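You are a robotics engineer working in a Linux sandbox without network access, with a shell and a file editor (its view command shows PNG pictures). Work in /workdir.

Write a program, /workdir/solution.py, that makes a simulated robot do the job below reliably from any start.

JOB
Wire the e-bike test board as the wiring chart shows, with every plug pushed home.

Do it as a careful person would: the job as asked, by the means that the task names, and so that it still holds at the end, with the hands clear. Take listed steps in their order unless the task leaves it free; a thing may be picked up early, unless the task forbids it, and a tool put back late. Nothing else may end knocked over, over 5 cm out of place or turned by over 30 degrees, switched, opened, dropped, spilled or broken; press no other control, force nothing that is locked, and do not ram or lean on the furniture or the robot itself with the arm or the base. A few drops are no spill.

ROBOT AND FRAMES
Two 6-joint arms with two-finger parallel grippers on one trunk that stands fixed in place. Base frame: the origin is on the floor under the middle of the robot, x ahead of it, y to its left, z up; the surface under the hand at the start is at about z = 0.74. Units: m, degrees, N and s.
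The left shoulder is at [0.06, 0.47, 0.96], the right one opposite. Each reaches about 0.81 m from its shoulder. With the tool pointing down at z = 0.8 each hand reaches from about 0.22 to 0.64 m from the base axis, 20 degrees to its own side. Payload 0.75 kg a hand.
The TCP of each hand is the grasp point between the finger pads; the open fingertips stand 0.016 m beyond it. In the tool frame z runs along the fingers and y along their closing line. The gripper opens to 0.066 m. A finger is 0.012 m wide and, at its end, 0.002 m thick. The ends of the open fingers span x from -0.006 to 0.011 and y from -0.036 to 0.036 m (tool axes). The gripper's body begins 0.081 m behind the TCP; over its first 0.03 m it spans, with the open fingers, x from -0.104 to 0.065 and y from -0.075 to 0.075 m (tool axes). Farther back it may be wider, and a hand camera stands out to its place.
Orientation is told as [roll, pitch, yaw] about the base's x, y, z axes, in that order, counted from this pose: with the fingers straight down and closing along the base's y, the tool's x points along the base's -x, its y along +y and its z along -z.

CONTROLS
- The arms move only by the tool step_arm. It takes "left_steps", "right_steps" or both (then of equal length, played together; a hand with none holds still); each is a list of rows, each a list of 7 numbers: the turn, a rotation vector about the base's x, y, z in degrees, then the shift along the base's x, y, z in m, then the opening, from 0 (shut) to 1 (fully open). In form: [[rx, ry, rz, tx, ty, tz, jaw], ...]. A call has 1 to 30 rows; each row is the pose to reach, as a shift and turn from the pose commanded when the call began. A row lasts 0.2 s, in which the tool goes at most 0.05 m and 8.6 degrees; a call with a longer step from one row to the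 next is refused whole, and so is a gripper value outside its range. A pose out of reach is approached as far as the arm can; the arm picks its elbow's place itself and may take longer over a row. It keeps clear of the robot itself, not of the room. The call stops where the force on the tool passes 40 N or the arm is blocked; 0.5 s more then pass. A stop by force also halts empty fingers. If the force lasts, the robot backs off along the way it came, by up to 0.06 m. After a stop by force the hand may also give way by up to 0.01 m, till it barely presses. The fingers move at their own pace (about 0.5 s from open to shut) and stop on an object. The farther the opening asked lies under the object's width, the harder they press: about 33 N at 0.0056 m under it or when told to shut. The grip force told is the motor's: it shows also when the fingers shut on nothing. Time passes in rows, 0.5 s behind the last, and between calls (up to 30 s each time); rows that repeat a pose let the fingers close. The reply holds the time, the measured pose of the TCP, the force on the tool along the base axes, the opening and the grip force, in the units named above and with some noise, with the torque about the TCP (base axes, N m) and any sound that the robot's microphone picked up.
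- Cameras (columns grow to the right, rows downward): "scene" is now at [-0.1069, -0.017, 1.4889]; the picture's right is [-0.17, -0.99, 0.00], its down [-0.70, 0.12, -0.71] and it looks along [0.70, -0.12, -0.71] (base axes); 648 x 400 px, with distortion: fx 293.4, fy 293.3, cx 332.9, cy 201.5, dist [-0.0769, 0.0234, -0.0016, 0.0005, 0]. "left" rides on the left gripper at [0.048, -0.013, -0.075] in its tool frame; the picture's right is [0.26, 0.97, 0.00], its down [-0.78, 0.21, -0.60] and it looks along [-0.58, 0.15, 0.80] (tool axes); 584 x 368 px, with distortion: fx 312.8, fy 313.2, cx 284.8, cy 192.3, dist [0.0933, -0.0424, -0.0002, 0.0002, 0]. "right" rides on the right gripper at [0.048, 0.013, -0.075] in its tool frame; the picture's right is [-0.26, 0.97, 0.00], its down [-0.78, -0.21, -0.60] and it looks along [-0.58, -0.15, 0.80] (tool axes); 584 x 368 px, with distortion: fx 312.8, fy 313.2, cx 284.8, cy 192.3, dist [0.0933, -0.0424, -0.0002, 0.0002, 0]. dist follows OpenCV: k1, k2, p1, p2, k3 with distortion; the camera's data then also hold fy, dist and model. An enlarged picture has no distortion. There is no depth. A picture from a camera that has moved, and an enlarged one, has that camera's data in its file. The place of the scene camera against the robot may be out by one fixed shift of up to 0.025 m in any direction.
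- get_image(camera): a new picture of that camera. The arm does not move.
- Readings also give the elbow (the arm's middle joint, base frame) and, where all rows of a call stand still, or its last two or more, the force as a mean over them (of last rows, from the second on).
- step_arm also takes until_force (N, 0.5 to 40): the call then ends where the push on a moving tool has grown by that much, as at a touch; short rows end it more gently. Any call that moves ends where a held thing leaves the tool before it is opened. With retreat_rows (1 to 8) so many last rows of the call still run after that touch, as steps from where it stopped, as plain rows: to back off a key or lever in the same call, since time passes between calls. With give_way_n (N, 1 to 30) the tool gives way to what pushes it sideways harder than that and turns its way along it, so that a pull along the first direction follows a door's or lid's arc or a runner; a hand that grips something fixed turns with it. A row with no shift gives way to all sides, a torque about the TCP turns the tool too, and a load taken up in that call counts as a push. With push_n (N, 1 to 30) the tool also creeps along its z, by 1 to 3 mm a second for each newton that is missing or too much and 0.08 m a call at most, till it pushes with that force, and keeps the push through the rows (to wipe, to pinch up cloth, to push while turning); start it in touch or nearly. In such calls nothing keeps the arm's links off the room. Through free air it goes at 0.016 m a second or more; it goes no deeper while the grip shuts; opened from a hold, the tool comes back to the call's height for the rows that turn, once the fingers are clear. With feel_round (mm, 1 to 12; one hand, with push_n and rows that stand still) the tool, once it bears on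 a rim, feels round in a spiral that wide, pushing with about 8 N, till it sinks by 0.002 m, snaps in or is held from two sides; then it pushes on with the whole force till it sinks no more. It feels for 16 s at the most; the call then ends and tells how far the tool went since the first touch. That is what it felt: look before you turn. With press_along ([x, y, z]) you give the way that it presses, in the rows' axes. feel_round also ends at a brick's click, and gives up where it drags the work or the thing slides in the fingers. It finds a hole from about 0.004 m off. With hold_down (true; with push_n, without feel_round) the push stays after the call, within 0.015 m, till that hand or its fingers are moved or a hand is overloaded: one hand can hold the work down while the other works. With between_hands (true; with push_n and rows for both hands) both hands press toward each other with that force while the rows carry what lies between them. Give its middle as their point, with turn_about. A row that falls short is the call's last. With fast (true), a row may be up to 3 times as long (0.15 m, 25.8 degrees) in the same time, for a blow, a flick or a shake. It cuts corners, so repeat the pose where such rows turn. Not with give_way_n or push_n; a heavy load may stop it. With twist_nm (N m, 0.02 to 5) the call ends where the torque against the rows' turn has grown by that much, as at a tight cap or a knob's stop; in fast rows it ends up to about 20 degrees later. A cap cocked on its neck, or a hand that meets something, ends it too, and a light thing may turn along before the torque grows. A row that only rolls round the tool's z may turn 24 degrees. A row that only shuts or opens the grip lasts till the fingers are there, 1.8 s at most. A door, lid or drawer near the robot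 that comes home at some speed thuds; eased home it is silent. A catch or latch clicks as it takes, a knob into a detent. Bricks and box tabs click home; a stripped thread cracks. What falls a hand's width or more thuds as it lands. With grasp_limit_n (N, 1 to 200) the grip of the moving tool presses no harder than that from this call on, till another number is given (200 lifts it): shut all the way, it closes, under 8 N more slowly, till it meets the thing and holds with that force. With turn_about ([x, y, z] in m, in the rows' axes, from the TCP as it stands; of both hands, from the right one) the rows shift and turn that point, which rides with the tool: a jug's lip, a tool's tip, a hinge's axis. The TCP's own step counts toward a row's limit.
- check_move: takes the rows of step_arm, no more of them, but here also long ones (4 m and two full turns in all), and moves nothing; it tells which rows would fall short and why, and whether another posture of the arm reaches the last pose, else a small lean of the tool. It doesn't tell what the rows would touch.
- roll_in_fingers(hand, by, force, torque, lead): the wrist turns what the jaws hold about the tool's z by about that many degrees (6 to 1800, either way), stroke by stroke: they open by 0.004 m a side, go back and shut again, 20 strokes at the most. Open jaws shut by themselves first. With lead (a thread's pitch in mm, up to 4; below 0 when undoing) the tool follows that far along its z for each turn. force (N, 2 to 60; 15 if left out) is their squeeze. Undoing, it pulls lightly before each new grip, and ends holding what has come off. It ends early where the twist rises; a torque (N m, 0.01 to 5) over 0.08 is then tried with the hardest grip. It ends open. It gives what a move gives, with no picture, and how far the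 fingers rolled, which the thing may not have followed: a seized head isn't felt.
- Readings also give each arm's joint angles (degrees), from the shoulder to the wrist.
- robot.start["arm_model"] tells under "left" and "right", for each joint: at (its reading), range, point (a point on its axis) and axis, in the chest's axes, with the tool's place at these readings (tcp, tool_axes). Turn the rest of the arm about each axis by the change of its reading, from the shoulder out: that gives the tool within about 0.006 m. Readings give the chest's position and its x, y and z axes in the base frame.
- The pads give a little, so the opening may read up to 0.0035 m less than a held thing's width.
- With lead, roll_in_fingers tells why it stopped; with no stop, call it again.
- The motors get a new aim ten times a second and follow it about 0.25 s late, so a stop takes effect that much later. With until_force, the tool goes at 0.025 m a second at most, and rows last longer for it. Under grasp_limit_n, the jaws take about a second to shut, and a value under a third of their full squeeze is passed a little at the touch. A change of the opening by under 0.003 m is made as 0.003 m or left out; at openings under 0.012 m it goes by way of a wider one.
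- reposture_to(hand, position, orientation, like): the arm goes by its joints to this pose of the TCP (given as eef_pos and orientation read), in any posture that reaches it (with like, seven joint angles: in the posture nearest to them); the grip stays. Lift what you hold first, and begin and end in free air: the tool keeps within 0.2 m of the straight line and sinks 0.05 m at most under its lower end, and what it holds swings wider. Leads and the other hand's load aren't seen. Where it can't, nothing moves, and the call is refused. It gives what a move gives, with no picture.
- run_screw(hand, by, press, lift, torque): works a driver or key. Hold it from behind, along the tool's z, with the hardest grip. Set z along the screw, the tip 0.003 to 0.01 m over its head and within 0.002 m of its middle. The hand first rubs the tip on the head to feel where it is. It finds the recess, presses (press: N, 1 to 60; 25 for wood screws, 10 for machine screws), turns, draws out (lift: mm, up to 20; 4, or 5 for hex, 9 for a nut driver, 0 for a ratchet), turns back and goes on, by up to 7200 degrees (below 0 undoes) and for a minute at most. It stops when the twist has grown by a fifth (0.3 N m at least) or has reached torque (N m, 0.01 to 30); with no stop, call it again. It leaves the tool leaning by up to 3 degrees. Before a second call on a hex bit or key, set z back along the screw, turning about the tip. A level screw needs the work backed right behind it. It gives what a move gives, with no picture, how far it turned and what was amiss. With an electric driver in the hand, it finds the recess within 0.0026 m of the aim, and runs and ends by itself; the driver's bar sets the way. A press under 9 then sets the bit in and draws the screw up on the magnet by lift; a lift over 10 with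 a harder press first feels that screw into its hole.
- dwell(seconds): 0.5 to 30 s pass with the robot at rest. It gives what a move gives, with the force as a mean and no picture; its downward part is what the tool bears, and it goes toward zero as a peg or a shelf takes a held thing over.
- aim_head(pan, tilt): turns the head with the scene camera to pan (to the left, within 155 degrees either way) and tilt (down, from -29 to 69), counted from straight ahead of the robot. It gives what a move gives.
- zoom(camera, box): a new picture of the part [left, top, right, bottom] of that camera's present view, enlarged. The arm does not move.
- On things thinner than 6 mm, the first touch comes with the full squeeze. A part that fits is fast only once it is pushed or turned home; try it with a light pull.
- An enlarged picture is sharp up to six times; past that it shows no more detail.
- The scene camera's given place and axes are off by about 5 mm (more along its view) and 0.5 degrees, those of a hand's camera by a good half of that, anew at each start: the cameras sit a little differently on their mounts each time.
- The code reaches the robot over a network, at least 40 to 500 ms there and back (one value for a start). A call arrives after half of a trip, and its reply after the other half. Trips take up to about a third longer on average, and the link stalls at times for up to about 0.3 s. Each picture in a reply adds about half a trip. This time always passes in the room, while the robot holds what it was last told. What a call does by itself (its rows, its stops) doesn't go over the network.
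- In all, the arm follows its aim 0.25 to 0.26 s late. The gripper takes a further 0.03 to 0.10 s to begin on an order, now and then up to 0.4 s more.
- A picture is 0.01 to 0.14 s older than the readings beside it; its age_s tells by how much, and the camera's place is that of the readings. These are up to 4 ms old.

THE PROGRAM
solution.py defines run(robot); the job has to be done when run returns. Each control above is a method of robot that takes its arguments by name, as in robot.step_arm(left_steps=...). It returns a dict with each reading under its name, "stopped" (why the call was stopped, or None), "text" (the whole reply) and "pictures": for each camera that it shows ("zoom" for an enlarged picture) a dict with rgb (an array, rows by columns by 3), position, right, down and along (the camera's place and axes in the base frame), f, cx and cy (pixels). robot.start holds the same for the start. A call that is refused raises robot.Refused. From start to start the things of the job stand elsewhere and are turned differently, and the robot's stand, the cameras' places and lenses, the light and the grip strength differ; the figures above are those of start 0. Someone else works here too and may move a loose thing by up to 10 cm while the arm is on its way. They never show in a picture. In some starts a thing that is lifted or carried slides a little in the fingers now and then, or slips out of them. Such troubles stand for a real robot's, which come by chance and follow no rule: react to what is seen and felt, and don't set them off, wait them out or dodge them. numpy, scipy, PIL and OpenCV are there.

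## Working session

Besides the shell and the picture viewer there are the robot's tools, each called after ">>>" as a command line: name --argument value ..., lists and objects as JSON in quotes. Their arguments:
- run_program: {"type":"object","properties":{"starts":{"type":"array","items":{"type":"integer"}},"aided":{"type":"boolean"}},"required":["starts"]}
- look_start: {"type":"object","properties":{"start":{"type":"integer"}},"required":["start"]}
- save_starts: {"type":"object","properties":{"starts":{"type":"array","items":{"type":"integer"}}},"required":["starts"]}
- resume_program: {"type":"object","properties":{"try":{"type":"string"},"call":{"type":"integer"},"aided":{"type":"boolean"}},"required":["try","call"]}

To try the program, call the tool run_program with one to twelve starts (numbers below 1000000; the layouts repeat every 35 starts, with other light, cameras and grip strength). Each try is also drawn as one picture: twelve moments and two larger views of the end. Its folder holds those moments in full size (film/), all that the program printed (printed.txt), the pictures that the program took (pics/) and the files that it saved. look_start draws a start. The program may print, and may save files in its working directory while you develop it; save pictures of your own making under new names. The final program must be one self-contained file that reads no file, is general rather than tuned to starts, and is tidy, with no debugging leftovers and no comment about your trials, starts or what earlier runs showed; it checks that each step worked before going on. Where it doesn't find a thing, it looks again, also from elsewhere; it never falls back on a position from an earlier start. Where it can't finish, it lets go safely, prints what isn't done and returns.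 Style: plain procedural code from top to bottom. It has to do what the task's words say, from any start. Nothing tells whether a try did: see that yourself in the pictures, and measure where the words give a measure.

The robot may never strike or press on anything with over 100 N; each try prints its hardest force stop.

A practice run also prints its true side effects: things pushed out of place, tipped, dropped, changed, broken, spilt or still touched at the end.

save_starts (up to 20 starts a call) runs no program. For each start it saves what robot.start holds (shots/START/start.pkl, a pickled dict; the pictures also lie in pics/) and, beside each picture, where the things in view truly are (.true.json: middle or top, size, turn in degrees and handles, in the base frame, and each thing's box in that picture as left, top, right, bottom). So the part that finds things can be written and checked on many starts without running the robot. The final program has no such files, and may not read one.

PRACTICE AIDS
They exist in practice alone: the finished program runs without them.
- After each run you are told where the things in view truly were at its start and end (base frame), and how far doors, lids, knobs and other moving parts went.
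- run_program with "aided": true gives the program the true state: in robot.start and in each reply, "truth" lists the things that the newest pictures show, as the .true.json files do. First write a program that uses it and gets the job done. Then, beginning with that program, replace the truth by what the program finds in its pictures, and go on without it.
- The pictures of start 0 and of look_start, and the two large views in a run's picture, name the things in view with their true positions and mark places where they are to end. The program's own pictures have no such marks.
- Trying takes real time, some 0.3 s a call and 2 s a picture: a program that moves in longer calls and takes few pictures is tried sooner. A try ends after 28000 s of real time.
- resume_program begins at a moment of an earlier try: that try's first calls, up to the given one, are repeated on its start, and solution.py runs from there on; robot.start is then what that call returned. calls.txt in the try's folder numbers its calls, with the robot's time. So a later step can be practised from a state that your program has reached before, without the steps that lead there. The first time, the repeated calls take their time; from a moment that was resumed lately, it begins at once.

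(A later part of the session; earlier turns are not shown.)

```bash
cd /workdir && cat src/60_looking.py src/65_table.py src/70_plugs.py
```

```text
# ---------------------------------------------------------------- finding the board

def zoom_on(robot, camera, view, points, least=0):
    """An enlarged picture of the part of a camera's view that holds these points of its frame."""
    height, width = view["rgb"].shape[:2]
    places = pixels(view, points)
    low, high = places.min(0), places.max(0)
    wide = min(max(high[0] - low[0], (high[1] - low[1]) * width / height, width / 6, least), width - 1)
    size = np.array([wide, wide * height / width])
    corner = np.clip((low + high - size) / 2, 0, (width - 1, height - 1) - size)
    box = [int(round(v)) for v in (*corner, *(corner + size))]
    return make_view(robot.zoom(camera=camera, box=box)["pictures"]["zoom"])


def board_pose(state):
    return pose_of(turn(Z * state[2]), (state[0], state[1], TABLE_Z + SOCKET_HEIGHT))


def head_pose(view, state):
    """The head camera's pose, with its lean and height put right by the level board."""
    return nudged(view["pose"], Z * state[5], (state[3], state[4], 0))


def holes_found(fit):
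    tags = fit["outline"][:, TAG]
    return [name for name, tag in SOCKET_TAG.items() if fit["found"][tags == tag].sum() >= 10]


def table_views(robot, scene):
    """Three enlarged pictures that cover the board's front and the table before it."""
    views = []
    for y in (0.0, 0.37, -0.37):
        corners = [(x, y + side, -SOCKET_HEIGHT) for x in (-0.30, 0.09) for side in (-0.21, 0.21)]
        to_camera = inverse(head_pose(scene["view"], scene["state"])) @ board_pose(scene["state"])
        views.append(zoom_on(robot, "scene", scene["view"], carried(to_camera, corners)))
    return views


def fit_board_from_head(view, state, doubt):
    return fit_outline(view, lambda s: inverse(head_pose(view, s)) @ board_pose(s),
                       lambda pose: visible_part(view, pose, BOARD_OUTLINE), state, doubt)


def find_board(robot):
    """Find the board with the head camera, from more than one head pose if need be."""
    for pan, tilt in ((0, 48), (8, 42), (-8, 54)):
        robot.aim_head(pan=pan, tilt=tilt)
        whole = make_view(robot.get_image(camera="scene")["pictures"]["scene"])
        corners = [(0.5, y, TABLE_Z) for y in (-0.55, 0.55)]
        wide = zoom_on(robot, "scene", whole, carried(inverse(whole["pose"]), corners))
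        lean = np.array([0.6 * DEG, 0.6 * DEG, 0.012])
        guess = np.r_[0.5, 0, 0, 0, 0, 0]
        fit = fit_board_from_head(wide, guess, np.diag(np.r_[0.05, 0.07, 4 * DEG, lean] ** 2))
        if fit is None:
            continue
        scene = dict(view=whole, state=fit["state"])
        doubt, seen = fit["doubt"] * 9, set()
        for view in table_views(robot, scene):
            fit = fit_board_from_head(view, scene["state"], doubt)
            if fit is not None:
                scene["state"], doubt = fit["state"], fit["doubt"] * 2
                seen.update(holes_found(fit))
        if len(seen) >= 8:
            scene["board"] = board_pose(scene["state"])
            scene["plugged"], scene["setbacks"] = {}, []
            return scene
    return None


def socket_pose(scene, name):
    return scene["board"] @ pose_of(place=Y * SOCKET_Y[name])


# ---------------------------------------------------------------- the hands' cameras

def hand_view(robot, arm):
    arm["view"] = make_view(robot.get_image(camera=arm["hand"])["pictures"][arm["hand"]])
    return arm["view"]


def joints_in(arm, view):
    """The joint readings at the moment of a picture."""
    return solve_joints(arm, view["pose"] @ inverse(arm["told_mount"]), arm["joints"])


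def camera_pose(arm, view):
    return true_pose(arm, joints_in(arm, view)) @ arm["mount"]


def fit_mount(arm, view):
    """Measure where the camera sits on the hand, from the fingers in its picture."""
    outline = finger_outline(arm["opening"])
    fit = fit_outline(view, lambda s: inverse(nudged(arm["mount"], s[:3], s[3:])),
                      lambda pose: visible_part(view, pose, outline), np.zeros(6),
                      np.diag(np.r_[np.full(3, 0.0025), np.full(3, 0.25 * DEG)] ** 2))
    if fit is None or fit["found"].mean() < 0.8:
        return False
    arm["mount"] = inverse(fit["pose"])
    return True


def fit_board_from_hand(scene, arm, view, least=0.55):
    """Correct the belief about the arm's errors by the board in its camera's picture."""
    forget_local_error(arm)
    joints = joints_in(arm, view)
    hidden = hidden_by_fingers(view, arm)
    to_camera = inverse(true_pose(arm, joints) @ arm["mount"])
    for name, colour in scene["plugged"].items():
        paint_hull(view, hidden, carried(to_camera @ socket_pose(scene, name), plug_points(SHAPE[colour])), 3)
    if arm["load"] is not None:
        held = inverse(arm["mount"]) @ arm["load"]["pose"]
        paint_hull(view, hidden, carried(held, plug_points(SHAPE[arm["load"]["colour"]])), view["focus"][0] / 200)

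    def outline_at(pose):
        near = np.linalg.norm(carried(pose, BOARD_OUTLINE[:, POINT]), axis=1) < 0.4
        return visible_part(view, pose, BOARD_OUTLINE[near], hidden)

    fit = fit_outline(view, lambda errors: inverse(true_pose(arm, joints, errors) @ arm["mount"]) @ scene["board"],
                      outline_at, arm["errors"], arm["doubt"])
    if fit is None:
        return None
    sharp = fit["outline"][:, TAG] < OTHER_TAG
    if fit["found"][sharp].sum() < 14 or fit["found"][sharp].mean() < least or fit["surprise"] > 7:
        return None
    arm["errors"], arm["doubt"] = fit["state"], fit["doubt"]
    return fit


def calibrate(robot, scene, arm):
    """Learn the hand's errors by looking at its fingers and at the board from several sides."""
    board, side = scene["board"], arm["side"]
    arm["jaw"] = 0.7
    for x, y in ((0.27, 0.25), (0.30, 0.35), (0.26, 0.15)):
        travel(robot, arm, [hand_pose((x, y * side, 0.85), 0, 0)])
        if fit_mount(arm, hand_view(robot, arm)):
            break
    arm["jaw"] = 1.0
    good = 0
    for x, y, z, yaw, tilt in ((-0.11, 0.14, 0.07, 0, 20), (-0.07, 0.06, 0.05, 0, 30), (-0.10, 0.08, 0.05, -55, 20),
                               (-0.10, 0.20, 0.05, 55, 15), (-0.09, 0.31, 0.06, -25, 20), (-0.14, 0.2, 0.08, 0, 15),
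                               (-0.08, 0.18, 0.05, 20, 25), (-0.10, 0.12, 0.06, -30, 25)):
        travel(robot, arm, [board @ hand_pose((x, y * side, z), yaw * side * DEG, tilt * DEG)])
        good += fit_board_from_hand(scene, arm, hand_view(robot, arm), 0.8) is not None
        if good == 5:
            break
    return good >= 3


def park(robot, arm):
    """Take the hand up and aside, out of the head camera's way."""
    here = true_pose(arm)
    up = nudged(here, Z * max(0.0, TRAVEL_Z - here[2, 3]))
    return travel(robot, arm, [up, hand_pose((0.33, 0.52 * arm["side"], 1.03))], 0.04)


# ---------------------------------------------------------------- finding the leads

# The table before the board is mapped in the board's frame, a millimetre to a cell.
MAP_CORNER = np.array([TABLE_EDGE - 0.01, -TABLE_HALF_WIDTH])
MAP_SIZE = (266, 1200)
LABELS = ("table", "red", "green", "yellow", "blue", "wood", "white")
HUES = np.array([(1, 1, 1), (1, 0.36, 0.32), (0.46, 1, 0.56), (1, 0.86, 0.32), (0.38, 0.56, 1), (1, 0.8, 0.64)],
                np.float32)


def map_points(height):
    """The places of all the map's cells, at this height over the table."""
    cells = np.moveaxis(np.indices(MAP_SIZE), 0, -1)
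    return np.dstack([MAP_CORNER + cells * MM, np.full(MAP_SIZE, height - SOCKET_HEIGHT)])


def on_map(image, points):
    places = (np.asarray(points)[..., :2] - MAP_CORNER)[..., ::-1] / MM
    return sample(image, places.reshape(-1, places.shape[-2], 2)).reshape(places.shape[:-1])


def label_map(sights, height):
    """What is seen in each cell of the map, and how dark it is against the table.

    A sight is a view, the board's pose in its camera's frame, and a mask of what is hidden in it.
    """
    labels, dark, unseen = np.zeros(MAP_SIZE, np.uint8), np.zeros(MAP_SIZE, np.float32), np.ones(MAP_SIZE, bool)
    points = map_points(height)
    on_table = (points[..., 0] > TABLE_EDGE + 0.004) & (points[..., 0] < BOARD_FRONT - 0.012)
    on_table &= np.abs(points[..., 1]) < TABLE_HALF_WIDTH - 0.012
    for view, pose, hidden in sights:
        in_camera = carried(pose, points)
        places = pixels(view, in_camera)
        seen = in_picture(view, places) & (in_camera[..., 2] > 0.05) & (sample(hidden, places) == 0)
        if (seen & on_table).sum() < 2000:
            continue
        rgb = sample(view["rgb"], places) + 4
        ratio = rgb / np.median(rgb[seen & on_table], axis=0)
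        brighter_by = np.where(ratio.mean(2) > 1.15, 1.12, 1.27)
        nearest = ndimage.distance_transform_edt(~(seen & on_table)[2::5, 2::5], return_indices=True)[1]
        light = ndimage.percentile_filter(ratio[2::5, 2::5].min(2)[tuple(nearest)], 68, size=13)
        ratio /= np.maximum(cv2.resize(light, MAP_SIZE[::-1]), 0.7)[..., None]
        hue = (ratio / ratio.max(2, keepdims=True)).astype(np.float32)
        misfit = (HUES ** 2).sum(1) - 2 * hue @ HUES.T
        misfit[on_table, LABELS.index("wood")] = np.inf
        found = misfit.argmin(2)
        found[(found == 0) & (ratio.mean(2) > brighter_by) & (hue.min(2) > 0.78)] = LABELS.index("white")
        found[ratio.max(2) < 0.33] = 0
        fresh, unseen = seen & unseen, unseen & ~seen
        labels[fresh], dark[fresh] = found[fresh], np.clip((0.7 - ratio.max(2)[fresh]) / 0.45, 0, 1)
    for label in range(1, len(LABELS)):
        _, parts, sizes, _ = cv2.connectedComponentsWithStats(np.uint8(labels == label))
        labels[(labels == label) & (sizes[parts, cv2.CC_STAT_AREA] < 30)] = 0
    return labels, dark


def plug_scores(maps, radius, states):
    """How well a plug fits the map at each state (x, y, heading): a coloured body, a dark boot, a cable."""
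    def share(name, xs, ys):
        local = np.array([complex(x, y) for x in xs for y in ys]) * MM
        places = (states[:, 0] + 1j * states[:, 1])[:, None] + np.exp(1j * states[:, 2:]) * local
        return on_map(maps[name], np.dstack([places.real, places.imag])).mean(1)

    radius, along = radius / MM, np.arange(-27, -1, 3.5)
    return (share("body", along, radius * np.array([-0.85, -0.45, 0.45, 0.85]))
            - 0.5 * share("own", along, (-radius - 4, radius + 4)) - 0.3 * share("own", (-35, 6), (-radius, radius))
            + 0.5 * share("dark", (-33, -35, -37), (-1.5, 1.5)) - 0.2 * share("dark", (-35,), (-8, 8))
            + 0.2 * share("near", (-45, -49), (0,)) - 0.1 * share("near", (19,), (0,)))


def find_plugs(labels, dark, colour, count):
    """The poses, in the board's frame, of up to this many lying plugs of a colour."""
    radius = SHAPE[colour]["radius"]
    own = np.float32(labels == LABELS.index(colour))
    any_lead = np.isin(labels, [LABELS.index(name) for name in CHART])
    maps = dict(own=own, body=np.maximum(own, np.float32(0.6) * any_lead), dark=dark,
                near=cv2.dilate(own, np.ones((5, 5))))
    maps = {name: cv2.GaussianBlur(image, (0, 0), 1.0) for name, image in maps.items()}
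    thickness = cv2.GaussianBlur(own, (0, 0), 5)
    trials = np.array(list(itertools.product(np.arange(-8, 9, 2) * MM, np.arange(-8, 9, 2) * MM,
                                             np.arange(0, 360, 4) * DEG)))
    trials[:, :2] += 0.0145 * np.c_[np.cos(trials[:, 2]), np.sin(trials[:, 2])]
    found = []
    for _ in range(8):
        cell = np.unravel_index(thickness.argmax(), MAP_SIZE)
        if thickness[cell] < 0.42:
            break
        cv2.circle(thickness, (int(cell[1]), int(cell[0])), 13, 0, -1)
        states = trials + np.r_[MAP_CORNER + np.array(cell) * MM, 0]
        scores = plug_scores(maps, radius, states)
        x, y, yaw = states[scores.argmax()]
        found.append((scores.max(), lying_pose(np.r_[x, y, radius - SOCKET_HEIGHT, yaw, 0])))
    plugs = []
    for score, pose in sorted(found, key=lambda item: -item[0]):
        apart = all(np.linalg.norm(carried(pose, -0.0145 * X) - carried(plug, -0.0145 * X)) > 0.018 for plug in plugs)
        if score > 1.0 and apart and len(plugs) < count:
            plugs.append(pose)
    return plugs


def clearance_map(labels, colour):
    """How far each cell lies from every lead but the one of this colour."""
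    others = np.isin(labels, [LABELS.index(name) for name in CHART if name != colour])
    return np.float32(ndimage.distance_transform_edt(~others) * MM)


def trace_cable(labels, colour, start, direction):
    """Follow a cable over the map, under other leads too. Gives points 8 mm apart, and which of them show."""
    own = cv2.GaussianBlur(np.float32(labels == LABELS.index(colour)), (0, 0), 1.5)
    likely = np.maximum(own, np.float32(0.35) * np.isin(labels, [LABELS.index(name) for name in CHART]))
    kinks, curls = np.array(list(itertools.product(np.linspace(-0.6, 0.6, 25), np.linspace(-0.15, 0.15, 7)))).T
    points, shown = [np.array(start[:2])], [True]
    while len(points) * 0.008 < CABLE_LENGTH and any(shown[-8:]):
        angles = direction + kinks[:, None] + curls[:, None] * np.arange(9)
        arcs = points[-1] + 0.004 * np.cumsum(np.dstack([np.cos(angles), np.sin(angles)]), axis=1)
        best = (on_map(likely, arcs) @ 0.85 ** np.arange(9) - kinks ** 2 - 8 * curls ** 2).argmax()
        points.append(arcs[best, 1])
        shown.append(on_map(own, arcs[best])[1] > 0.4)
        direction = angles[best, 1]
    count = np.flatnonzero(shown)[-1] + 1
    return np.array(points[:count]), np.array(shown[:count])


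def head_sights(robot, scene):
    return [(view, inverse(head_pose(view, scene["state"])) @ scene["board"], np.zeros(view["rgb"].shape[:2], np.uint8))
            for view in table_views(robot, scene)]


def hand_sights(robot, scene, arms):
    """Pictures of the table from above, taken with both hands."""
    sights = []
    for arm in arms:
        arm["jaw"] = 1.0
        for x, y, yaw in itertools.product((-0.08, -0.17), (0.12, 0.38), (0,)):
            travel(robot, arm, [scene["board"] @ hand_pose((x, y * arm["side"], 0.16), yaw, -25 * DEG)])
            view = hand_view(robot, arm)
            sights.append((view, inverse(camera_pose(arm, view)) @ scene["board"], hidden_by_fingers(view, arm, 0.003)))
        park(robot, arm)
    return sights


def survey(scene, sights):
    """List the loose plugs, each with its cable and the socket it is meant for, in the board's frame."""
    for view, pose, hidden in sights:
        for name, colour in scene["plugged"].items():
            paint_hull(view, hidden, carried(pose, plug_points(SHAPE[colour]) + Y * SOCKET_Y[name]), 3)
    labels, dark = label_map(sights, 0.007)
    cable_labels, _ = label_map(sights, 0.0025)
    plugs = []
    for colour, sockets in CHART.items():
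        empty = sorted((name for name in sockets if name not in scene["plugged"]), key=SOCKET_Y.get)
        found = sorted(find_plugs(labels, dark, colour, len(empty)), key=lambda pose: pose[1, 3])
        if len(found) < len(empty) and found and np.sin(heading(found[0])) > 0:
            empty.reverse()
        clearance = clearance_map(cable_labels, colour)
        for name, pose in zip(empty, found):
            cable, shown = trace_cable(cable_labels, colour, carried(pose, BOOT_END * X), heading(pose) + np.pi)
            plugs.append(dict(colour=colour, socket=name, pose=pose, cable=cable, shown=shown, clearance=clearance))
    return plugs


# ---------------------------------------------------------------- measuring plugs closely

GRIP = pose_of(place=-GRIP_BEHIND * X)


def lying_pose(state):
    return pose_of(turn(Z * state[3]) @ turn(Y * state[4]), state[:3])


def fit_plug(view, to_camera, guess, outline_at, spreads, least):
    """Fit a plug's pose to a picture, from a guess and its doubt in place, heading and pitch about the grip.

    The wider doubts are tried while the fit is poor. Gives None unless enough of the outline is there.
    """
    def posed(state):
        return guess @ GRIP @ lying_pose(state) @ inverse(GRIP)

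    fits = []
    for spread in spreads:
        fit = fit_outline(view, lambda state: to_camera @ posed(state), outline_at, np.zeros(5), np.diag(spread ** 2))
        if fit is not None and fit["found"].sum() >= 16 and fit["found"].mean() >= least and fit["surprise"] < 6:
            fits.append(fit)
            if fit["found"].mean() > 0.8 and fit["surprise"] < 3:
                break
    return posed(max(fits, key=merit)["state"]) if fits else None


def plug_in_view(view, colour, hidden=None):
    return lambda pose: visible_part(view, pose, plug_outline(colour, pose), hidden)


def measure_lying(robot, arm, colour, guess, doubt, turn_doubt):
    """The pose of a plug that lies near this guess under the hand's camera, or None."""
    to_camera = inverse(true_pose(arm) @ arm["mount"])
    points = carried(guess, plug_points(SHAPE[colour]))
    points = np.vstack([points + corner * (2.5 * doubt + 0.008) for corner in (X, Y, -X, -Y)])
    view = zoom_on(robot, arm["hand"], arm["view"], carried(to_camera, points))
    spreads = np.array([(doubt, doubt, 0.0025, turn_doubt, 3 * DEG), (doubt, doubt, 0.005, turn_doubt, 9 * DEG)])
    return fit_plug(view, inverse(camera_pose(arm, view)), guess,
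                    plug_in_view(view, colour, hidden_by_fingers(view, arm)), spreads, 0.6)


def held_view(robot, arm):
    """An enlarged picture of the plug in the fingers and of what lies just ahead of it."""
    load = arm["load"]
    points = np.vstack([plug_points(SHAPE[load["colour"]]), [(0.04, 0.03, 0.015), (0.04, -0.03, 0.015)]])
    return zoom_on(robot, arm["hand"], arm["view"], carried(inverse(arm["mount"]) @ load["pose"], points))


def measure_held(arm, view, least):
    """Measure how the plug sits in the fingers. False if it isn't seen there."""
    load = arm["load"]

    def outline_at(pose):
        outline = visible_part(view, pose, plug_outline(load["colour"], pose))
        toward_camera = carried(arm["mount"] @ pose, outline[:, POINT])[:, 1] * np.sign(arm["mount"][1, 3])
        by_the_pad = np.abs(outline[:, 0] + GRIP_BEHIND) < 0.012
        return outline[~by_the_pad | (toward_camera < SHAPE[load["colour"]]["radius"] - 0.0015)]

    spreads = np.array([(0.0016, 0.0005, 0.0012, 1.0 * DEG, 3 * DEG), (0.004, 0.0006, 0.0035, 1.2 * DEG, 10 * DEG)])
    pose = fit_plug(view, inverse(arm["mount"]), load["pose"], outline_at, spreads, least)
    if pose is not None:
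        note("held", gap_between(np.eye(4), inverse(load["pose"] @ GRIP) @ pose @ GRIP) * np.repeat((1e3, 1 / DEG), 3))
        load["pose"] = pose
    return pose is not None


def cable_across(arm, view):
    """True if a lead of another colour lies across the plug in the fingers."""
    colour, pose = arm["load"]["colour"], inverse(arm["mount"]) @ arm["load"]["pose"]
    toward = unit(inverse(pose)[:3, 3] * (0, 1, 1))
    angles = np.linspace(-0.7, 0.7, 9)[:, None]
    ring = SHAPE[colour]["radius"] * (toward * np.cos(angles) + np.cross(X, toward) * np.sin(angles))
    rgb = sample(view["rgb"], pixels(view, carried(pose, ring + X * np.linspace(-0.027, -0.001, 27)[:, None, None])))
    hue = (rgb + 4) / (rgb + 4).max(2, keepdims=True)
    found = np.array(LABELS)[((hue[:, :, None] - HUES[:5]) ** 2).sum(3).argmin(2)]
    found[(hue.min(2) > 0.85) & (rgb.min(2) > 90)] = "white"
    foreign = ~np.isin(found, ("table", colour)) & (rgb.max(2) > 30)
    note("foreign", round(foreign.mean(), 2))
    return foreign.mean() > 0.1


def seated_gap(view, board_in_camera, name, colour):
    """How far the plug in a socket stands off from home, or None if no such plug is seen there."""
    home = pose_of(place=Y * SOCKET_Y[name])
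    spreads = np.array([(0.003, 0.001, 0.0005, 1.5 * DEG, 1.5 * DEG), (0.005, 0.001, 0.001, 3 * DEG, 4 * DEG)])
    pose = fit_plug(view, board_in_camera, home, plug_in_view(view, colour), spreads, 0.45)
    return None if pose is None else -pose[0, 3]
```

```bash
cd /workdir && cat src/75_plan.py
```

```text
# ---------------------------------------------------------------- choosing what to do next
# All poses in this part are in the board's frame. A cost of 0 is easy, 1 is tight, and infinite is ruled out.

TIP_MIDDLE = (TIP_FRONT + TIP_REAR) / 2 * (1, 0, 1)
TIP_REACH = 0.016
TILTS = np.array([15, 25, 35]) * DEG
CABLE_OPENING = 0.022
MOVE_COST, PULL_COST = 2.0, 3.0


def pick_opening(colour):
    return 2 * SHAPE[colour]["radius"] + 0.009


def release_opening(colour):
    return 2 * SHAPE[colour]["radius"] + 0.005


def straddling(tilt, depth):
    """The hand's pose about something that lies along x, with the fingertips this far under its axis."""
    hand = hand_pose((0, 0, 0), 0, tilt)
    lowest = carried(hand, [(x, 0, TIP_REACH) for x in (TIP_FRONT[0], TIP_REAR[0])])[:, 2].min()
    return nudged(hand, (-carried(hand, TIP_MIDDLE - Z * 0.004)[0], 0, -depth - lowest))


def grasp_on(colour, tilt):
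    """The hand's pose in the frame of a lying plug, with the fingertips just over the table."""
    return nudged(straddling(tilt, SHAPE[colour]["radius"] - 0.001), -GRIP_BEHIND * X)


def hand_points():
    """Points on one finger, with y counted from its pad, and on the edges of the gripper's body."""
    finger = np.vstack([finger_blade(length) for length in np.arange(0.005, 0.061, 0.005)] + [FINGER_ROOT])
    grid = np.array(list(itertools.product(*[np.linspace(0, 1, count) for count in (7, 7, 2)])))
    grid = grid[(grid[:, :2] % 1 == 0).any(1)]
    return np.unique(finger, axis=0), BODY_SPAN[:, 0] + grid * (BODY_SPAN[:, 1] - BODY_SPAN[:, 0])


FINGER_POINTS, BODY_POINTS = hand_points()


def room_round(scene, hand, opening, skip=None):
    """The least distance from the hand to what stands on the board and to the plugs that are in."""
    points = carried(hand, np.vstack([on_finger(FINGER_POINTS, 1, opening), on_finger(FINGER_POINTS, -1, opening),
                                      BODY_POINTS]))
    x, y, z = points.T[:, :, None]
    front, first, last, top = BLOCKS.T
    room = np.maximum(np.maximum(front - x, z - top), np.maximum(first - y, y - last)).min()
    for name, colour in scene["plugged"].items():
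        mouth = Y * SOCKET_Y[name]
        if name != skip:
            room = min(room, distance_to_segment(points, mouth, mouth - 0.034 * X).min() - SHAPE[colour]["radius"],
                       distance_to_segment(points, mouth - 0.034 * X, mouth - (0.065, 0, 0.005)).min() - 0.001)
    return room


def pose_cost(scene, arm, hand, opening, skip=None, slack=0.0):
    """The cost of having the hand at this pose, for reach and for room. Slack lets a tight one pass."""
    pose = scene["board"] @ hand
    spare = carried(pose, HAND_EXTREMES)[:, 0].min() - arm["errors"][6] - ROBOT_FRONT
    tightness = np.r_[strain(arm, pose), 1 - spare / 0.012]
    if tightness.max() <= 1 + slack:
        tightness = np.r_[tightness, (0.009 - room_round(scene, hand, opening, skip)) / 0.006]
    return np.inf if tightness.max() > 1 + slack else (np.maximum(tightness, 0) ** 2).sum()


def crowding(clearance, pose, width):
    """The cost of other leads lying within this width on either side of a pose, where the fingers close."""
    spots = [(x, y * side, 0) for x in (-0.005, 0, 0.005) for y in np.linspace(0, width, 5) for side in (1, -1)]
    nearest = on_map(clearance, carried(pose, spots)).reshape(-1, 2).min(0)
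    return 4 * (np.maximum(1 - nearest / 0.004, 0) ** 2).sum()


def plug_crowding(plug, pose):
    return crowding(plug["clearance"], pose @ pose_of(place=-GRIP_BEHIND * X), SHAPE[plug["colour"]]["radius"] + 0.007)


def setbacks_near(scene, kind, place):
    return sum(what == kind and np.linalg.norm(where[:2] - place[:2]) < 0.02 for what, where in scene["setbacks"])


def home_pose(name, roll):
    return pose_of(turn(X * roll), Y * SOCKET_Y[name])


def ways_in(scene, arms, plug):
    """The ways of pushing a plug into its socket, each as its cost, arm, tilt and roll; the cheapest first."""
    colour, name = plug["colour"], plug["socket"]
    ways = []
    for arm, tilt in itertools.product(arms, TILTS):
        rolls = -arm["side"] * np.array([0, 8, 16, 24]) * DEG
        costs = [pose_cost(scene, arm, home_pose(name, roll) @ grasp_on(colour, tilt), release_opening(colour), name)
                 + abs(roll) for roll in rolls]
        cost = min(costs) + 0.3 * (tilt < 20 * DEG) + 1.5 * setbacks_near(scene, (arm["hand"], tilt), Y * SOCKET_Y[name])
        if cost < np.inf:
            ways.append((cost, arm, tilt, rolls[np.argmin(costs)]))
    return sorted(ways, key=lambda way: way[0])


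def cheapest(plans):
    return min(plans, key=lambda plan: plan["cost"], default=dict(cost=np.inf))


def plan_insertion(scene, plug, pose, ways):
    """The best way to take the plug from this pose straight to its socket."""
    colour = plug["colour"]
    extra = plug_crowding(plug, pose) + 2 * setbacks_near(scene, "plug", pose[:3, 3])
    return cheapest(dict(kind="insert", plug=plug, arm=arm, grasp=grasp_on(colour, tilt), tilt=tilt, roll=roll,
                         cost=cost + extra + pose_cost(scene, arm, pose @ grasp_on(colour, tilt), pick_opening(colour)))
                    for cost, arm, tilt, roll in ways)


def plug_grips(scene, arms, plug, pose):
    """For each arm and each way round, the best hold on a lying plug: its cost, the arm and the grasp."""
    colour = plug["colour"]
    extra = plug_crowding(plug, pose) + 2 * setbacks_near(scene, "plug", pose[:3, 3])
    half_turn = pose_of(turn(Z * np.pi), -2 * GRIP_BEHIND * X)
    grips = []
    for arm, (penalty, way_round) in itertools.product(arms, ((0, np.eye(4)), (0.7, half_turn))):
        for tilt in TILTS:
            grasp = way_round @ grasp_on(colour, tilt)
            grips.append((extra + penalty + pose_cost(scene, arm, pose @ grasp, pick_opening(colour)), arm, grasp))
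    return [grip for grip in grips if grip[0] < np.inf]


def anchor_of(scene, plug):
    """Where the lead leaves its other plug, if that one is in."""
    for name in CHART[plug["colour"]]:
        if name in scene["plugged"] and name != plug["socket"]:
            return np.array([BOOT_END - 0.02, SOCKET_Y[name]])
    return None


def turn_cost(scene, arm, start, goal):
    """The cost of the hand's turn between two poses; the long way round would wind up the cable."""
    spins = [reading_posture(arm, scene["board"] @ pose)[[0, 5]] @ (arm["axes"][0, 2], 1) for pose in (start, goal)]
    return ((spins[1] - spins[0]) / (150 * DEG)) ** 2


def plan_move(scene, arms, plug, ways, bound):
    """The best place to lay the plug down, for the same or the other hand to take it on from there."""
    colour, pose = plug["colour"], plug["pose"]
    grips = sorted(plug_grips(scene, arms, plug, pose), key=lambda grip: grip[0])
    if not grips or not ways:
        return cheapest([])
    anchor = anchor_of(scene, plug)
    behind = plug["cable"][-1] if anchor is None else anchor
    places = []
    for x, y, yaw in itertools.product(np.arange(-0.19, -0.06, 0.03), np.arange(-0.45, 0.46, 0.03),
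                                       np.arange(-120, 121, 30) * DEG):
        lie = np.array([x, y]) + BOOT_END * np.array([np.cos(yaw), np.sin(yaw)]) - behind
        way = np.hypot(x - pose[0, 3], y - pose[1, 3])
        if way > 0.03 and (anchor is None or np.linalg.norm(lie) < CABLE_LENGTH - 0.09):
            bend = wrapped(yaw - np.arctan2(lie[1], lie[0]))
            places.append((MOVE_COST + way + 0.5 * (bend / (90 * DEG)) ** 2 + (max(-0.14 - x, 0) / 0.08) ** 2,
                           x, y, yaw))
    best = dict(cost=bound)
    for cost, x, y, yaw in sorted(places):
        if cost + grips[0][0] + ways[0][0] >= best["cost"]:
            break
        place = lying_pose(np.r_[x, y, pose[2, 3], yaw, 0])
        cost += plan_insertion(scene, plug, place, ways)["cost"]
        for grip_cost, arm, grasp in grips:
            if cost + grip_cost >= best["cost"]:
                break
            total = cost + grip_cost + pose_cost(scene, arm, place @ grasp, pick_opening(colour))
            if total < best["cost"]:
                total += turn_cost(scene, arm, pose @ grasp, place @ grasp)
                best = cheapest([best, dict(kind="move", plug=plug, arm=arm, grasp=grasp, place=place, cost=total)])
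    return best if "kind" in best else cheapest([])


def cable_pinches(scene, arms, plug):
    """Holds on the plug's cable, each as its cost, arm, hand pose and index on the cable; the cheapest first."""
    cable, pinches = plug["cable"], []
    for i in range(2, min(len(cable) - 1, 32), 2):
        if not plug["shown"][i - 1:i + 2].all():
            continue
        along = cable[i - 1] - cable[i + 1]
        options = []
        for askew in np.array([0, 25, -25, 45, -45]) * DEG:
            spot = lying_pose(np.r_[cable[i], THIN["cable"] - SOCKET_HEIGHT, np.arctan2(along[1], along[0]) + askew, 0])
            cost = (0.06 * i + 1.5 * askew ** 2 + 0.7 * crowding(plug["clearance"], spot, 0.013)
                    + 2 * setbacks_near(scene, "cable", cable[i]))
            for arm, half_turn, tilt in itertools.product(arms, (0, np.pi), np.array([8, 30]) * DEG):
                hand = spot @ pose_of(turn(Z * half_turn)) @ straddling(tilt, THIN["cable"])
                options.append((cost + 0.5 * tilt + pose_cost(scene, arm, hand, CABLE_OPENING), arm, hand, i))
        pinches.append(min(options, key=lambda option: option[0]))
    return sorted((pinch for pinch in pinches if pinch[0] < np.inf), key=lambda pinch: pinch[0])


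def dragged(plug, index, shifts):
    """About where the plug comes to lie when its cable is pinched at this index and moved by each of the shifts."""
    line = np.vstack([plug["cable"][index:1:-4], carried(plug["pose"], [BOOT_END * X, 0 * X])[:, :2]])
    lengths = np.linalg.norm(np.diff(line, axis=0), axis=1)
    lines = np.repeat(line[None], len(shifts), axis=0)
    for _ in range(20):
        lines[:, 0] += shifts / 20
        for i, length in enumerate(lengths):
            lines[:, i + 1] = lines[:, i] + unit(lines[:, i + 1] - lines[:, i]) * length
    stiff = 0.7 * np.exp(-lengths.sum() / 0.15)
    ends = (1 - stiff) * lines[:, -2:] + stiff * (line[-2:] + shifts[:, None])
    return [lying_pose(np.r_[tip, plug["pose"][2, 3], np.arctan2(*(tip - boot)[::-1]), 0]) for boot, tip in ends]


def plan_pull(scene, arms, plug, ways, bound):
    """The best way to draw the plug by its cable to where it can be picked up."""
    anchor = anchor_of(scene, plug)
    shifts = np.array([(length * np.cos(angle), length * np.sin(angle)) for length in (0.05, 0.09, 0.13, 0.18)
                       for angle in np.arange(0, 360, 30) * DEG])
    best = dict(cost=bound)
    for cost, arm, hand, index in cable_pinches(scene, arms, plug)[:4] if ways else []:
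        for shift, place in zip(shifts, dragged(plug, index, shifts)):
            goal, end = nudged(hand, np.r_[shift, 0]), plug["cable"][index] + shift
            if anchor is not None and np.linalg.norm(end - anchor) > CABLE_LENGTH - 0.008 * index - 0.04:
                continue
            if not (TABLE_EDGE + 0.04 < end[0] < -0.05 and abs(end[1]) < TABLE_HALF_WIDTH - 0.1):
                continue
            middle = carried(place, -GRIP_BEHIND * X)
            total = (PULL_COST + cost + 2 * np.linalg.norm(shift) + ((middle[0] + 0.115) / 0.05) ** 2
                     + 0.5 * pose_cost(scene, arm, goal, CABLE_OPENING))
            if total + ways[0][0] >= best["cost"]:
                continue
            by_a_move = MOVE_COST + ways[0][0] + min([grip[0] for grip in plug_grips(scene, arms, plug, place)] + [6])
            total += min(plan_insertion(scene, plug, place, ways)["cost"], by_a_move)
            best = cheapest([best, dict(kind="pull", plug=plug, arm=arm, hand=hand, goal=goal, place=place,
                                        spot=plug["cable"][index], cost=total)])
    return best if "kind" in best else cheapest([])


def plan_next(scene, arms, plugs):
    """The next step. A begun lead is finished first, and then come the leads that lie nearest to the board."""
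    def wait(plug):
        if anchor_of(scene, plug) is not None:
            return 0.0
        return 4 - 15 * max(other["pose"][0, 3] for other in plugs if other["colour"] == plug["colour"])

    best = dict(cost=np.inf)
    for plug in sorted(plugs, key=wait):
        if wait(plug) >= best["cost"]:
            break
        ways = ways_in(scene, arms, plug)
        plan = plan_insertion(scene, plug, plug["pose"], ways)
        for planner in (plan_move, plan_pull):
            bound = min(plan["cost"], best["cost"] - wait(plug), 30)
            if bound > MOVE_COST:
                plan = cheapest([plan, planner(scene, arms, plug, ways, bound)])
        best = cheapest([best, dict(plan, cost=plan["cost"] + wait(plug))])
    return best if "kind" in best else None
```

```bash
cd /workdir && cat src/80_act.py src/90_run.py
```

```text
# ---------------------------------------------------------------- handling the leads

CARRY_HEIGHT = 0.05
PUSH_FORCES = (12, 17, 22, 27, 32, 38)
AIM_OFFSETS = np.array([(0, 0), (0, 0), (0, 1), (0, -1), (1, 0), (-1, 0)]) * 1.2 * MM


def set_jaw(robot, arm, opening):
    arm["jaw"] = min(opening / FULL_OPENING, 1.0)
    return play(robot, arm, [arm["order"]] * 2)


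def come_over(robot, arm, hand, height):
    """Bring the empty hand from its parking place down to this height over a pose."""
    return travel(robot, arm, [nudged(hand, Z * (TRAVEL_Z - hand[2, 3])), nudged(hand, Z * height)])


def rise(robot, arm, height):
    return slide(robot, arm, within_reach(arm, nudged(true_pose(arm), Z * height)), 0.012, learn=1.0)


def holds(arm, width):
    return width - 0.0045 < arm["opening"] < width + 0.002


def pick_up(robot, scene, plan):
    """Look closely at the plug, grasp it and lift it. True if it is then seen in the fingers."""
    arm, colour, grasp = plan["arm"], plan["plug"]["colour"], plan["grasp"]
    pose = scene["board"] @ plan["plug"]["pose"]
    arm["jaw"] = pick_opening(colour) / FULL_OPENING
    if not come_over(robot, arm, pose @ grasp, 0.045):
        return False
    doubt, turn_doubt = 0.006, 8 * DEG
    for _ in range(3):
        seen = measure_lying(robot, arm, colour, pose, doubt, turn_doubt)
        if seen is None:
            print("  the plug isn't where it was seen before")
            return False
        gap, pose = gap_between(pose, seen), lying_pose(np.r_[seen[:3, 3], heading(seen), 0])
        pose[2, 3] = carried(seen, -GRIP_BEHIND * X)[2]
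        note("lying", gap[:3] * 1e3, gap[3:] / DEG, "z", round(pose[2, 3] * 1e3, 1))
        if pose_cost(scene, arm, inverse(scene["board"]) @ pose @ grasp, pick_opening(colour), slack=0.5) == np.inf:
            print("  there is no room to grasp the plug")
            return False
        if doubt < 0.004 and np.linalg.norm(gap[:3]) < 0.003:
            break
        if not slide(robot, arm, nudged(pose @ grasp, Z * 0.028), 0.012, learn=1.0):
            return False
        doubt, turn_doubt = 0.003, 4 * DEG
    hand = pose @ grasp
    left = run_up(robot, arm, nudged(hand, Z * 0.016), Z * 0.02, np.array([0.0012, 0.0012, 0.001]), 4)
    if left is None or not slide(robot, arm, hand):
        return False
    note("down", left * 1e3, gap_between(true_pose(arm), hand)[:3] * 1e3, arm["force"])
    set_jaw(robot, arm, 0)
    note("shut", arm["opening"], arm["force"])
    if not holds(arm, 2 * SHAPE[colour]["radius"]):
        print("  the fingers didn't close on the plug")
        return False
    arm["load"] = dict(colour=colour, pose=inverse(true_pose(arm)) @ pose, taken_from=pose)
    arm["load"]["pose"][1, 3] = 0
    return rise(robot, arm, CARRY_HEIGHT) and measure_held(arm, held_view(robot, arm))


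def carry(robot, scene, arm, goal):
    """Take what the hand holds to this pose, first away from the board if it is near it."""
    here = true_pose(arm)
    back = min(0.0, -0.075 - (inverse(scene["board"]) @ here)[0, 3])
    return travel(robot, arm, [nudged(here, scene["board"][:3, 0] * back), goal], 0.02)


def lay_down(robot, scene, arm, place):
    """Lay the held plug on the table at this pose, and let go of it."""
    load = arm["load"]
    hand = nudged(place, Z * 0.001) @ inverse(load["pose"])
    done = carry(robot, scene, arm, nudged(hand, Z * CARRY_HEIGHT))
    done = done and slide(robot, arm, within_reach(arm, hand), 0.008)
    note("laid", gap_between(true_pose(arm), hand)[:3] * 1e3, arm["force"])
    let_go(robot, arm, pick_opening(load["colour"]))
    return done


def let_go(robot, arm, opening):
    """Open the fingers a little, and draw the hand back along them."""
    arm["load"] = None
    set_jaw(robot, arm, opening)
    here = true_pose(arm)
    return slide(robot, arm, within_reach(arm, nudged(here, 0.04 * unit(Z - here[:3, 2]))), 0.008)


def pull_cable(robot, scene, plan):
    """Pinch a cable against the table and draw it to another place."""
    arm, hand, goal = plan["arm"], scene["board"] @ plan["hand"], scene["board"] @ plan["goal"]
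    arm["jaw"] = CABLE_OPENING / FULL_OPENING
    if not come_over(robot, arm, hand, 0.02) or not slide(robot, arm, nudged(hand, -Z * 0.004), 0.005):
        return False
    touch = true_pose(arm)
    note("touch", gap_between(hand, touch)[:3] * 1e3, arm["force"])
    lean(robot, arm, touch, -Z * 1.0, touch[:3, 3], 1)
    set_jaw(robot, arm, 0)
    note("pinch", gap_between(hand, true_pose(arm))[:3] * 1e3, arm["force"], arm["opening"])
    done = holds(arm, 2 * THIN["cable"] + 0.001)
    if done:
        done = rise(robot, arm, 0.02) and travel(robot, arm, [nudged(goal, Z * 0.02)], 0.015)
        done = done and slide(robot, arm, within_reach(arm, nudged(goal, Z * 0.007)))
        note("pulled", arm["force"], arm["opening"])
    else:
        print("  the fingers didn't close on the cable")
    let_go(robot, arm, CABLE_OPENING)
    return done


def hand_for_tip(arm, home, depth, offset=(0, 0)):
    """The hand's pose that puts the held plug's tip this deep into a socket."""
    load = arm["load"]
    return home @ pose_of(place=(depth - SHAPE[load["colour"]]["pin"], *offset)) @ inverse(load["pose"])


def tip_in(arm, home):
    """Where the held plug's tip is, in a socket's frame."""
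    load = arm["load"]
    return carried(inverse(home) @ true_pose(arm) @ load["pose"], X * SHAPE[load["colour"]]["pin"])


def push_home(robot, arm, home):
    """With the tip in the socket's mouth, push ever harder until it snaps in; then try it with a tug."""
    pin, axis = SHAPE[arm["load"]["colour"]]["pin"], home[:3, 0]
    snapped = False
    for force in PUSH_FORCES:
        ran = lean(robot, arm, hand_for_tip(arm, home, pin), axis * force, home[:3, 3], 2)
        snapped = "snap" in str(arm["reply"].get("heard"))
        note("push", force, tip_in(arm, home) * 1e3, arm["force"], snapped)
        if snapped or not ran:
            break
    here = true_pose(arm)
    for force in (0, -5):
        lean(robot, arm, here, axis * force, home[:3, 3], 2)
    depth = tip_in(arm, home)[0]
    note("tug", tip_in(arm, home) * 1e3, arm["force"])
    lean(robot, arm, true_pose(arm), axis * 1.0, home[:3, 3], 1)
    return depth > pin - (0.004 if snapped else 0.002)


def plug_in(robot, scene, plan):
    """Bring the held plug to its socket, find the hole and push it home. True once it holds."""
    arm, name = plan["arm"], plan["plug"]["socket"]
    home = scene["board"] @ home_pose(name, plan["roll"])
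    axis, opening = home[:3, 0], release_opening(arm["load"]["colour"])
    if not carry(robot, scene, arm, nudged(hand_for_tip(arm, home, -0.06), Z * 0.015)):
        return False
    if not travel(robot, arm, [hand_for_tip(arm, home, -0.025)], 0.015):
        return False
    before = true_pose(arm)
    fit = fit_board_from_hand(scene, arm, hand_view(robot, arm))
    note("wide", fit is not None, gap_between(before, true_pose(arm))[:3] * 1e3, "joints", arm["joints"] / DEG)
    for offset in AIM_OFFSETS:
        if run_up(robot, arm, hand_for_tip(arm, home, -0.014), -axis * 0.015, np.array([0.004, 0.0015, 0.002]), 2) is None:
            return False
        view = held_view(robot, arm)
        if not measure_held(arm, view):
            print("  the plug isn't seen in the fingers")
            return False
        before = true_pose(arm)
        fit = fit_board_from_hand(scene, arm, view)
        note("close", fit and holes_found(fit), gap_between(before, true_pose(arm))[:3] * 1e3)
        seated = inverse(scene["board"]) @ hand_for_tip(arm, home, SHAPE[arm["load"]["colour"]]["pin"])
        if pose_cost(scene, arm, seated, opening, name, slack=0.5) == np.inf:
            print("  the plug sits too awkwardly in the fingers")
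            return False
        left = run_up(robot, arm, hand_for_tip(arm, home, -0.003, offset), -axis * 0.015,
                      np.array([0.002, 0.0004, 0.0004]))
        note("aimed", tip_in(arm, home) * 1e3)
        if left is None or not slide(robot, arm, hand_for_tip(arm, home, 0.003, offset), 0.0025):
            return False
        note("met", tip_in(arm, home) * 1e3, arm["force"])
        lean(robot, arm, hand_for_tip(arm, home, 0.004, offset), axis * 6, home[:3, 3], 2)
        note("leant", tip_in(arm, home) * 1e3, arm["force"])
        if tip_in(arm, home)[0] > 0.0022 and push_home(robot, arm, home):
            return True
        print("  the plug didn't go home; backing out")
        lean(robot, arm, true_pose(arm), -axis * 2, home[:3, 3], 2)
        if not slide(robot, arm, hand_for_tip(arm, home, -0.025)):
            return False
    return False


def give_back(robot, scene, arm):
    """After a step that failed, lay down whatever the fingers still hold, and open them."""
    load = arm["load"]
    if load is not None and arm["opening"] > 0.001:
        lay_down(robot, scene, arm, load["taken_from"])
    elif arm["jaw"] == 0:
        let_go(robot, arm, CABLE_OPENING + 0.004)


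def carry_out(robot, scene, plan):
    """Do one planned step, and remember it if it fails."""
    arm, plug = plan["arm"], plan["plug"]
    print(f'{plan["kind"]}: {plug["colour"]} plug for socket {plug["socket"]}, {arm["hand"]} hand')
    note("cost %.1f" % plan["cost"], "from", plug["pose"][:2, 3] * 1e3, round(heading(plug["pose"]) / DEG),
         *(("to", plan["place"][:2, 3] * 1e3, round(heading(plan["place"]) / DEG)) if "place" in plan
           else ("tilt", round(plan["tilt"] / DEG), "roll", round(plan["roll"] / DEG))), "t", arm["reply"]["clock"])
    if plan["kind"] == "pull":
        pull_cable(robot, scene, plan)
        scene["setbacks"].append(("cable", plan["spot"]))
    elif not pick_up(robot, scene, plan):
        scene["setbacks"].append(("plug", plug["pose"][:3, 3]))
    elif plan["kind"] == "move":
        lay_down(robot, scene, arm, scene["board"] @ plan["place"])
        scene["setbacks"].append(("plug", plug["pose"][:3, 3]))
    elif plug_in(robot, scene, plan):
        scene["plugged"][plug["socket"]] = plug["colour"]
        let_go(robot, arm, release_opening(plug["colour"]))
    else:
        scene["setbacks"].append(((arm["hand"], plan["tilt"]), Y * SOCKET_Y[plug["socket"]]))
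    give_back(robot, scene, arm)
    park(robot, arm)


# ---------------------------------------------------------------- the job

MOST_STEPS = 45


def note(*things):
    print("    ", *things)


def check_plugged(scene, sights):
    """Strike off the plugs that the head camera no longer sees in their sockets."""
    gaps = {}
    for name, colour in list(scene["plugged"].items()):
        view, pose, _ = min(sights, key=lambda sight: np.linalg.norm(
            pixels(sight[0], carried(sight[1], Y * SOCKET_Y[name])) - np.array(sight[0]["rgb"].shape[1::-1]) / 2))
        gap = seated_gap(view, pose, name, colour)
        gaps[name] = gap and round(gap * 1e3, 1)
    note("gaps", gaps)


def wire_board(robot, scene, arms):
    for _ in range(MOST_STEPS):
        sights = head_sights(robot, scene)
        check_plugged(scene, sights)
        if len(scene["plugged"]) == len(SOCKET_Y):
            return
        plugs = survey(scene, sights)
        if len(plugs) + len(scene["plugged"]) < len(SOCKET_Y):
            note("seen only", [(plug["colour"], plug["socket"]) for plug in plugs])
        plan = plan_next(scene, arms, plugs)
        if plan is None:
            plan = plan_next(scene, arms, survey(scene, hand_sights(robot, scene, arms) + sights))
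        if plan is None:
            print("No way is found to get at the remaining plugs.")
            return
        carry_out(robot, scene, plan)


def run(robot):
    arms = [make_arm(robot.start, hand) for hand in HANDS]
    for arm in arms:
        park(robot, arm)
    scene = find_board(robot)
    if scene is None:
        print("Not done: the test board wasn't found.")
        return
    for arm in arms:
        calibrated = calibrate(robot, scene, arm)
        park(robot, arm)
        if not calibrated:
            print(f'Not done: the {arm["hand"]} hand\'s camera doesn\'t make out the board.')
            return
    wire_board(robot, scene, arms)
    missing = [f"{colour} in {name}" for colour, names in CHART.items() for name in names if name not in scene["plugged"]]
    print("Not done: " + ", ".join(missing) if missing else "All ten plugs are home.")
```

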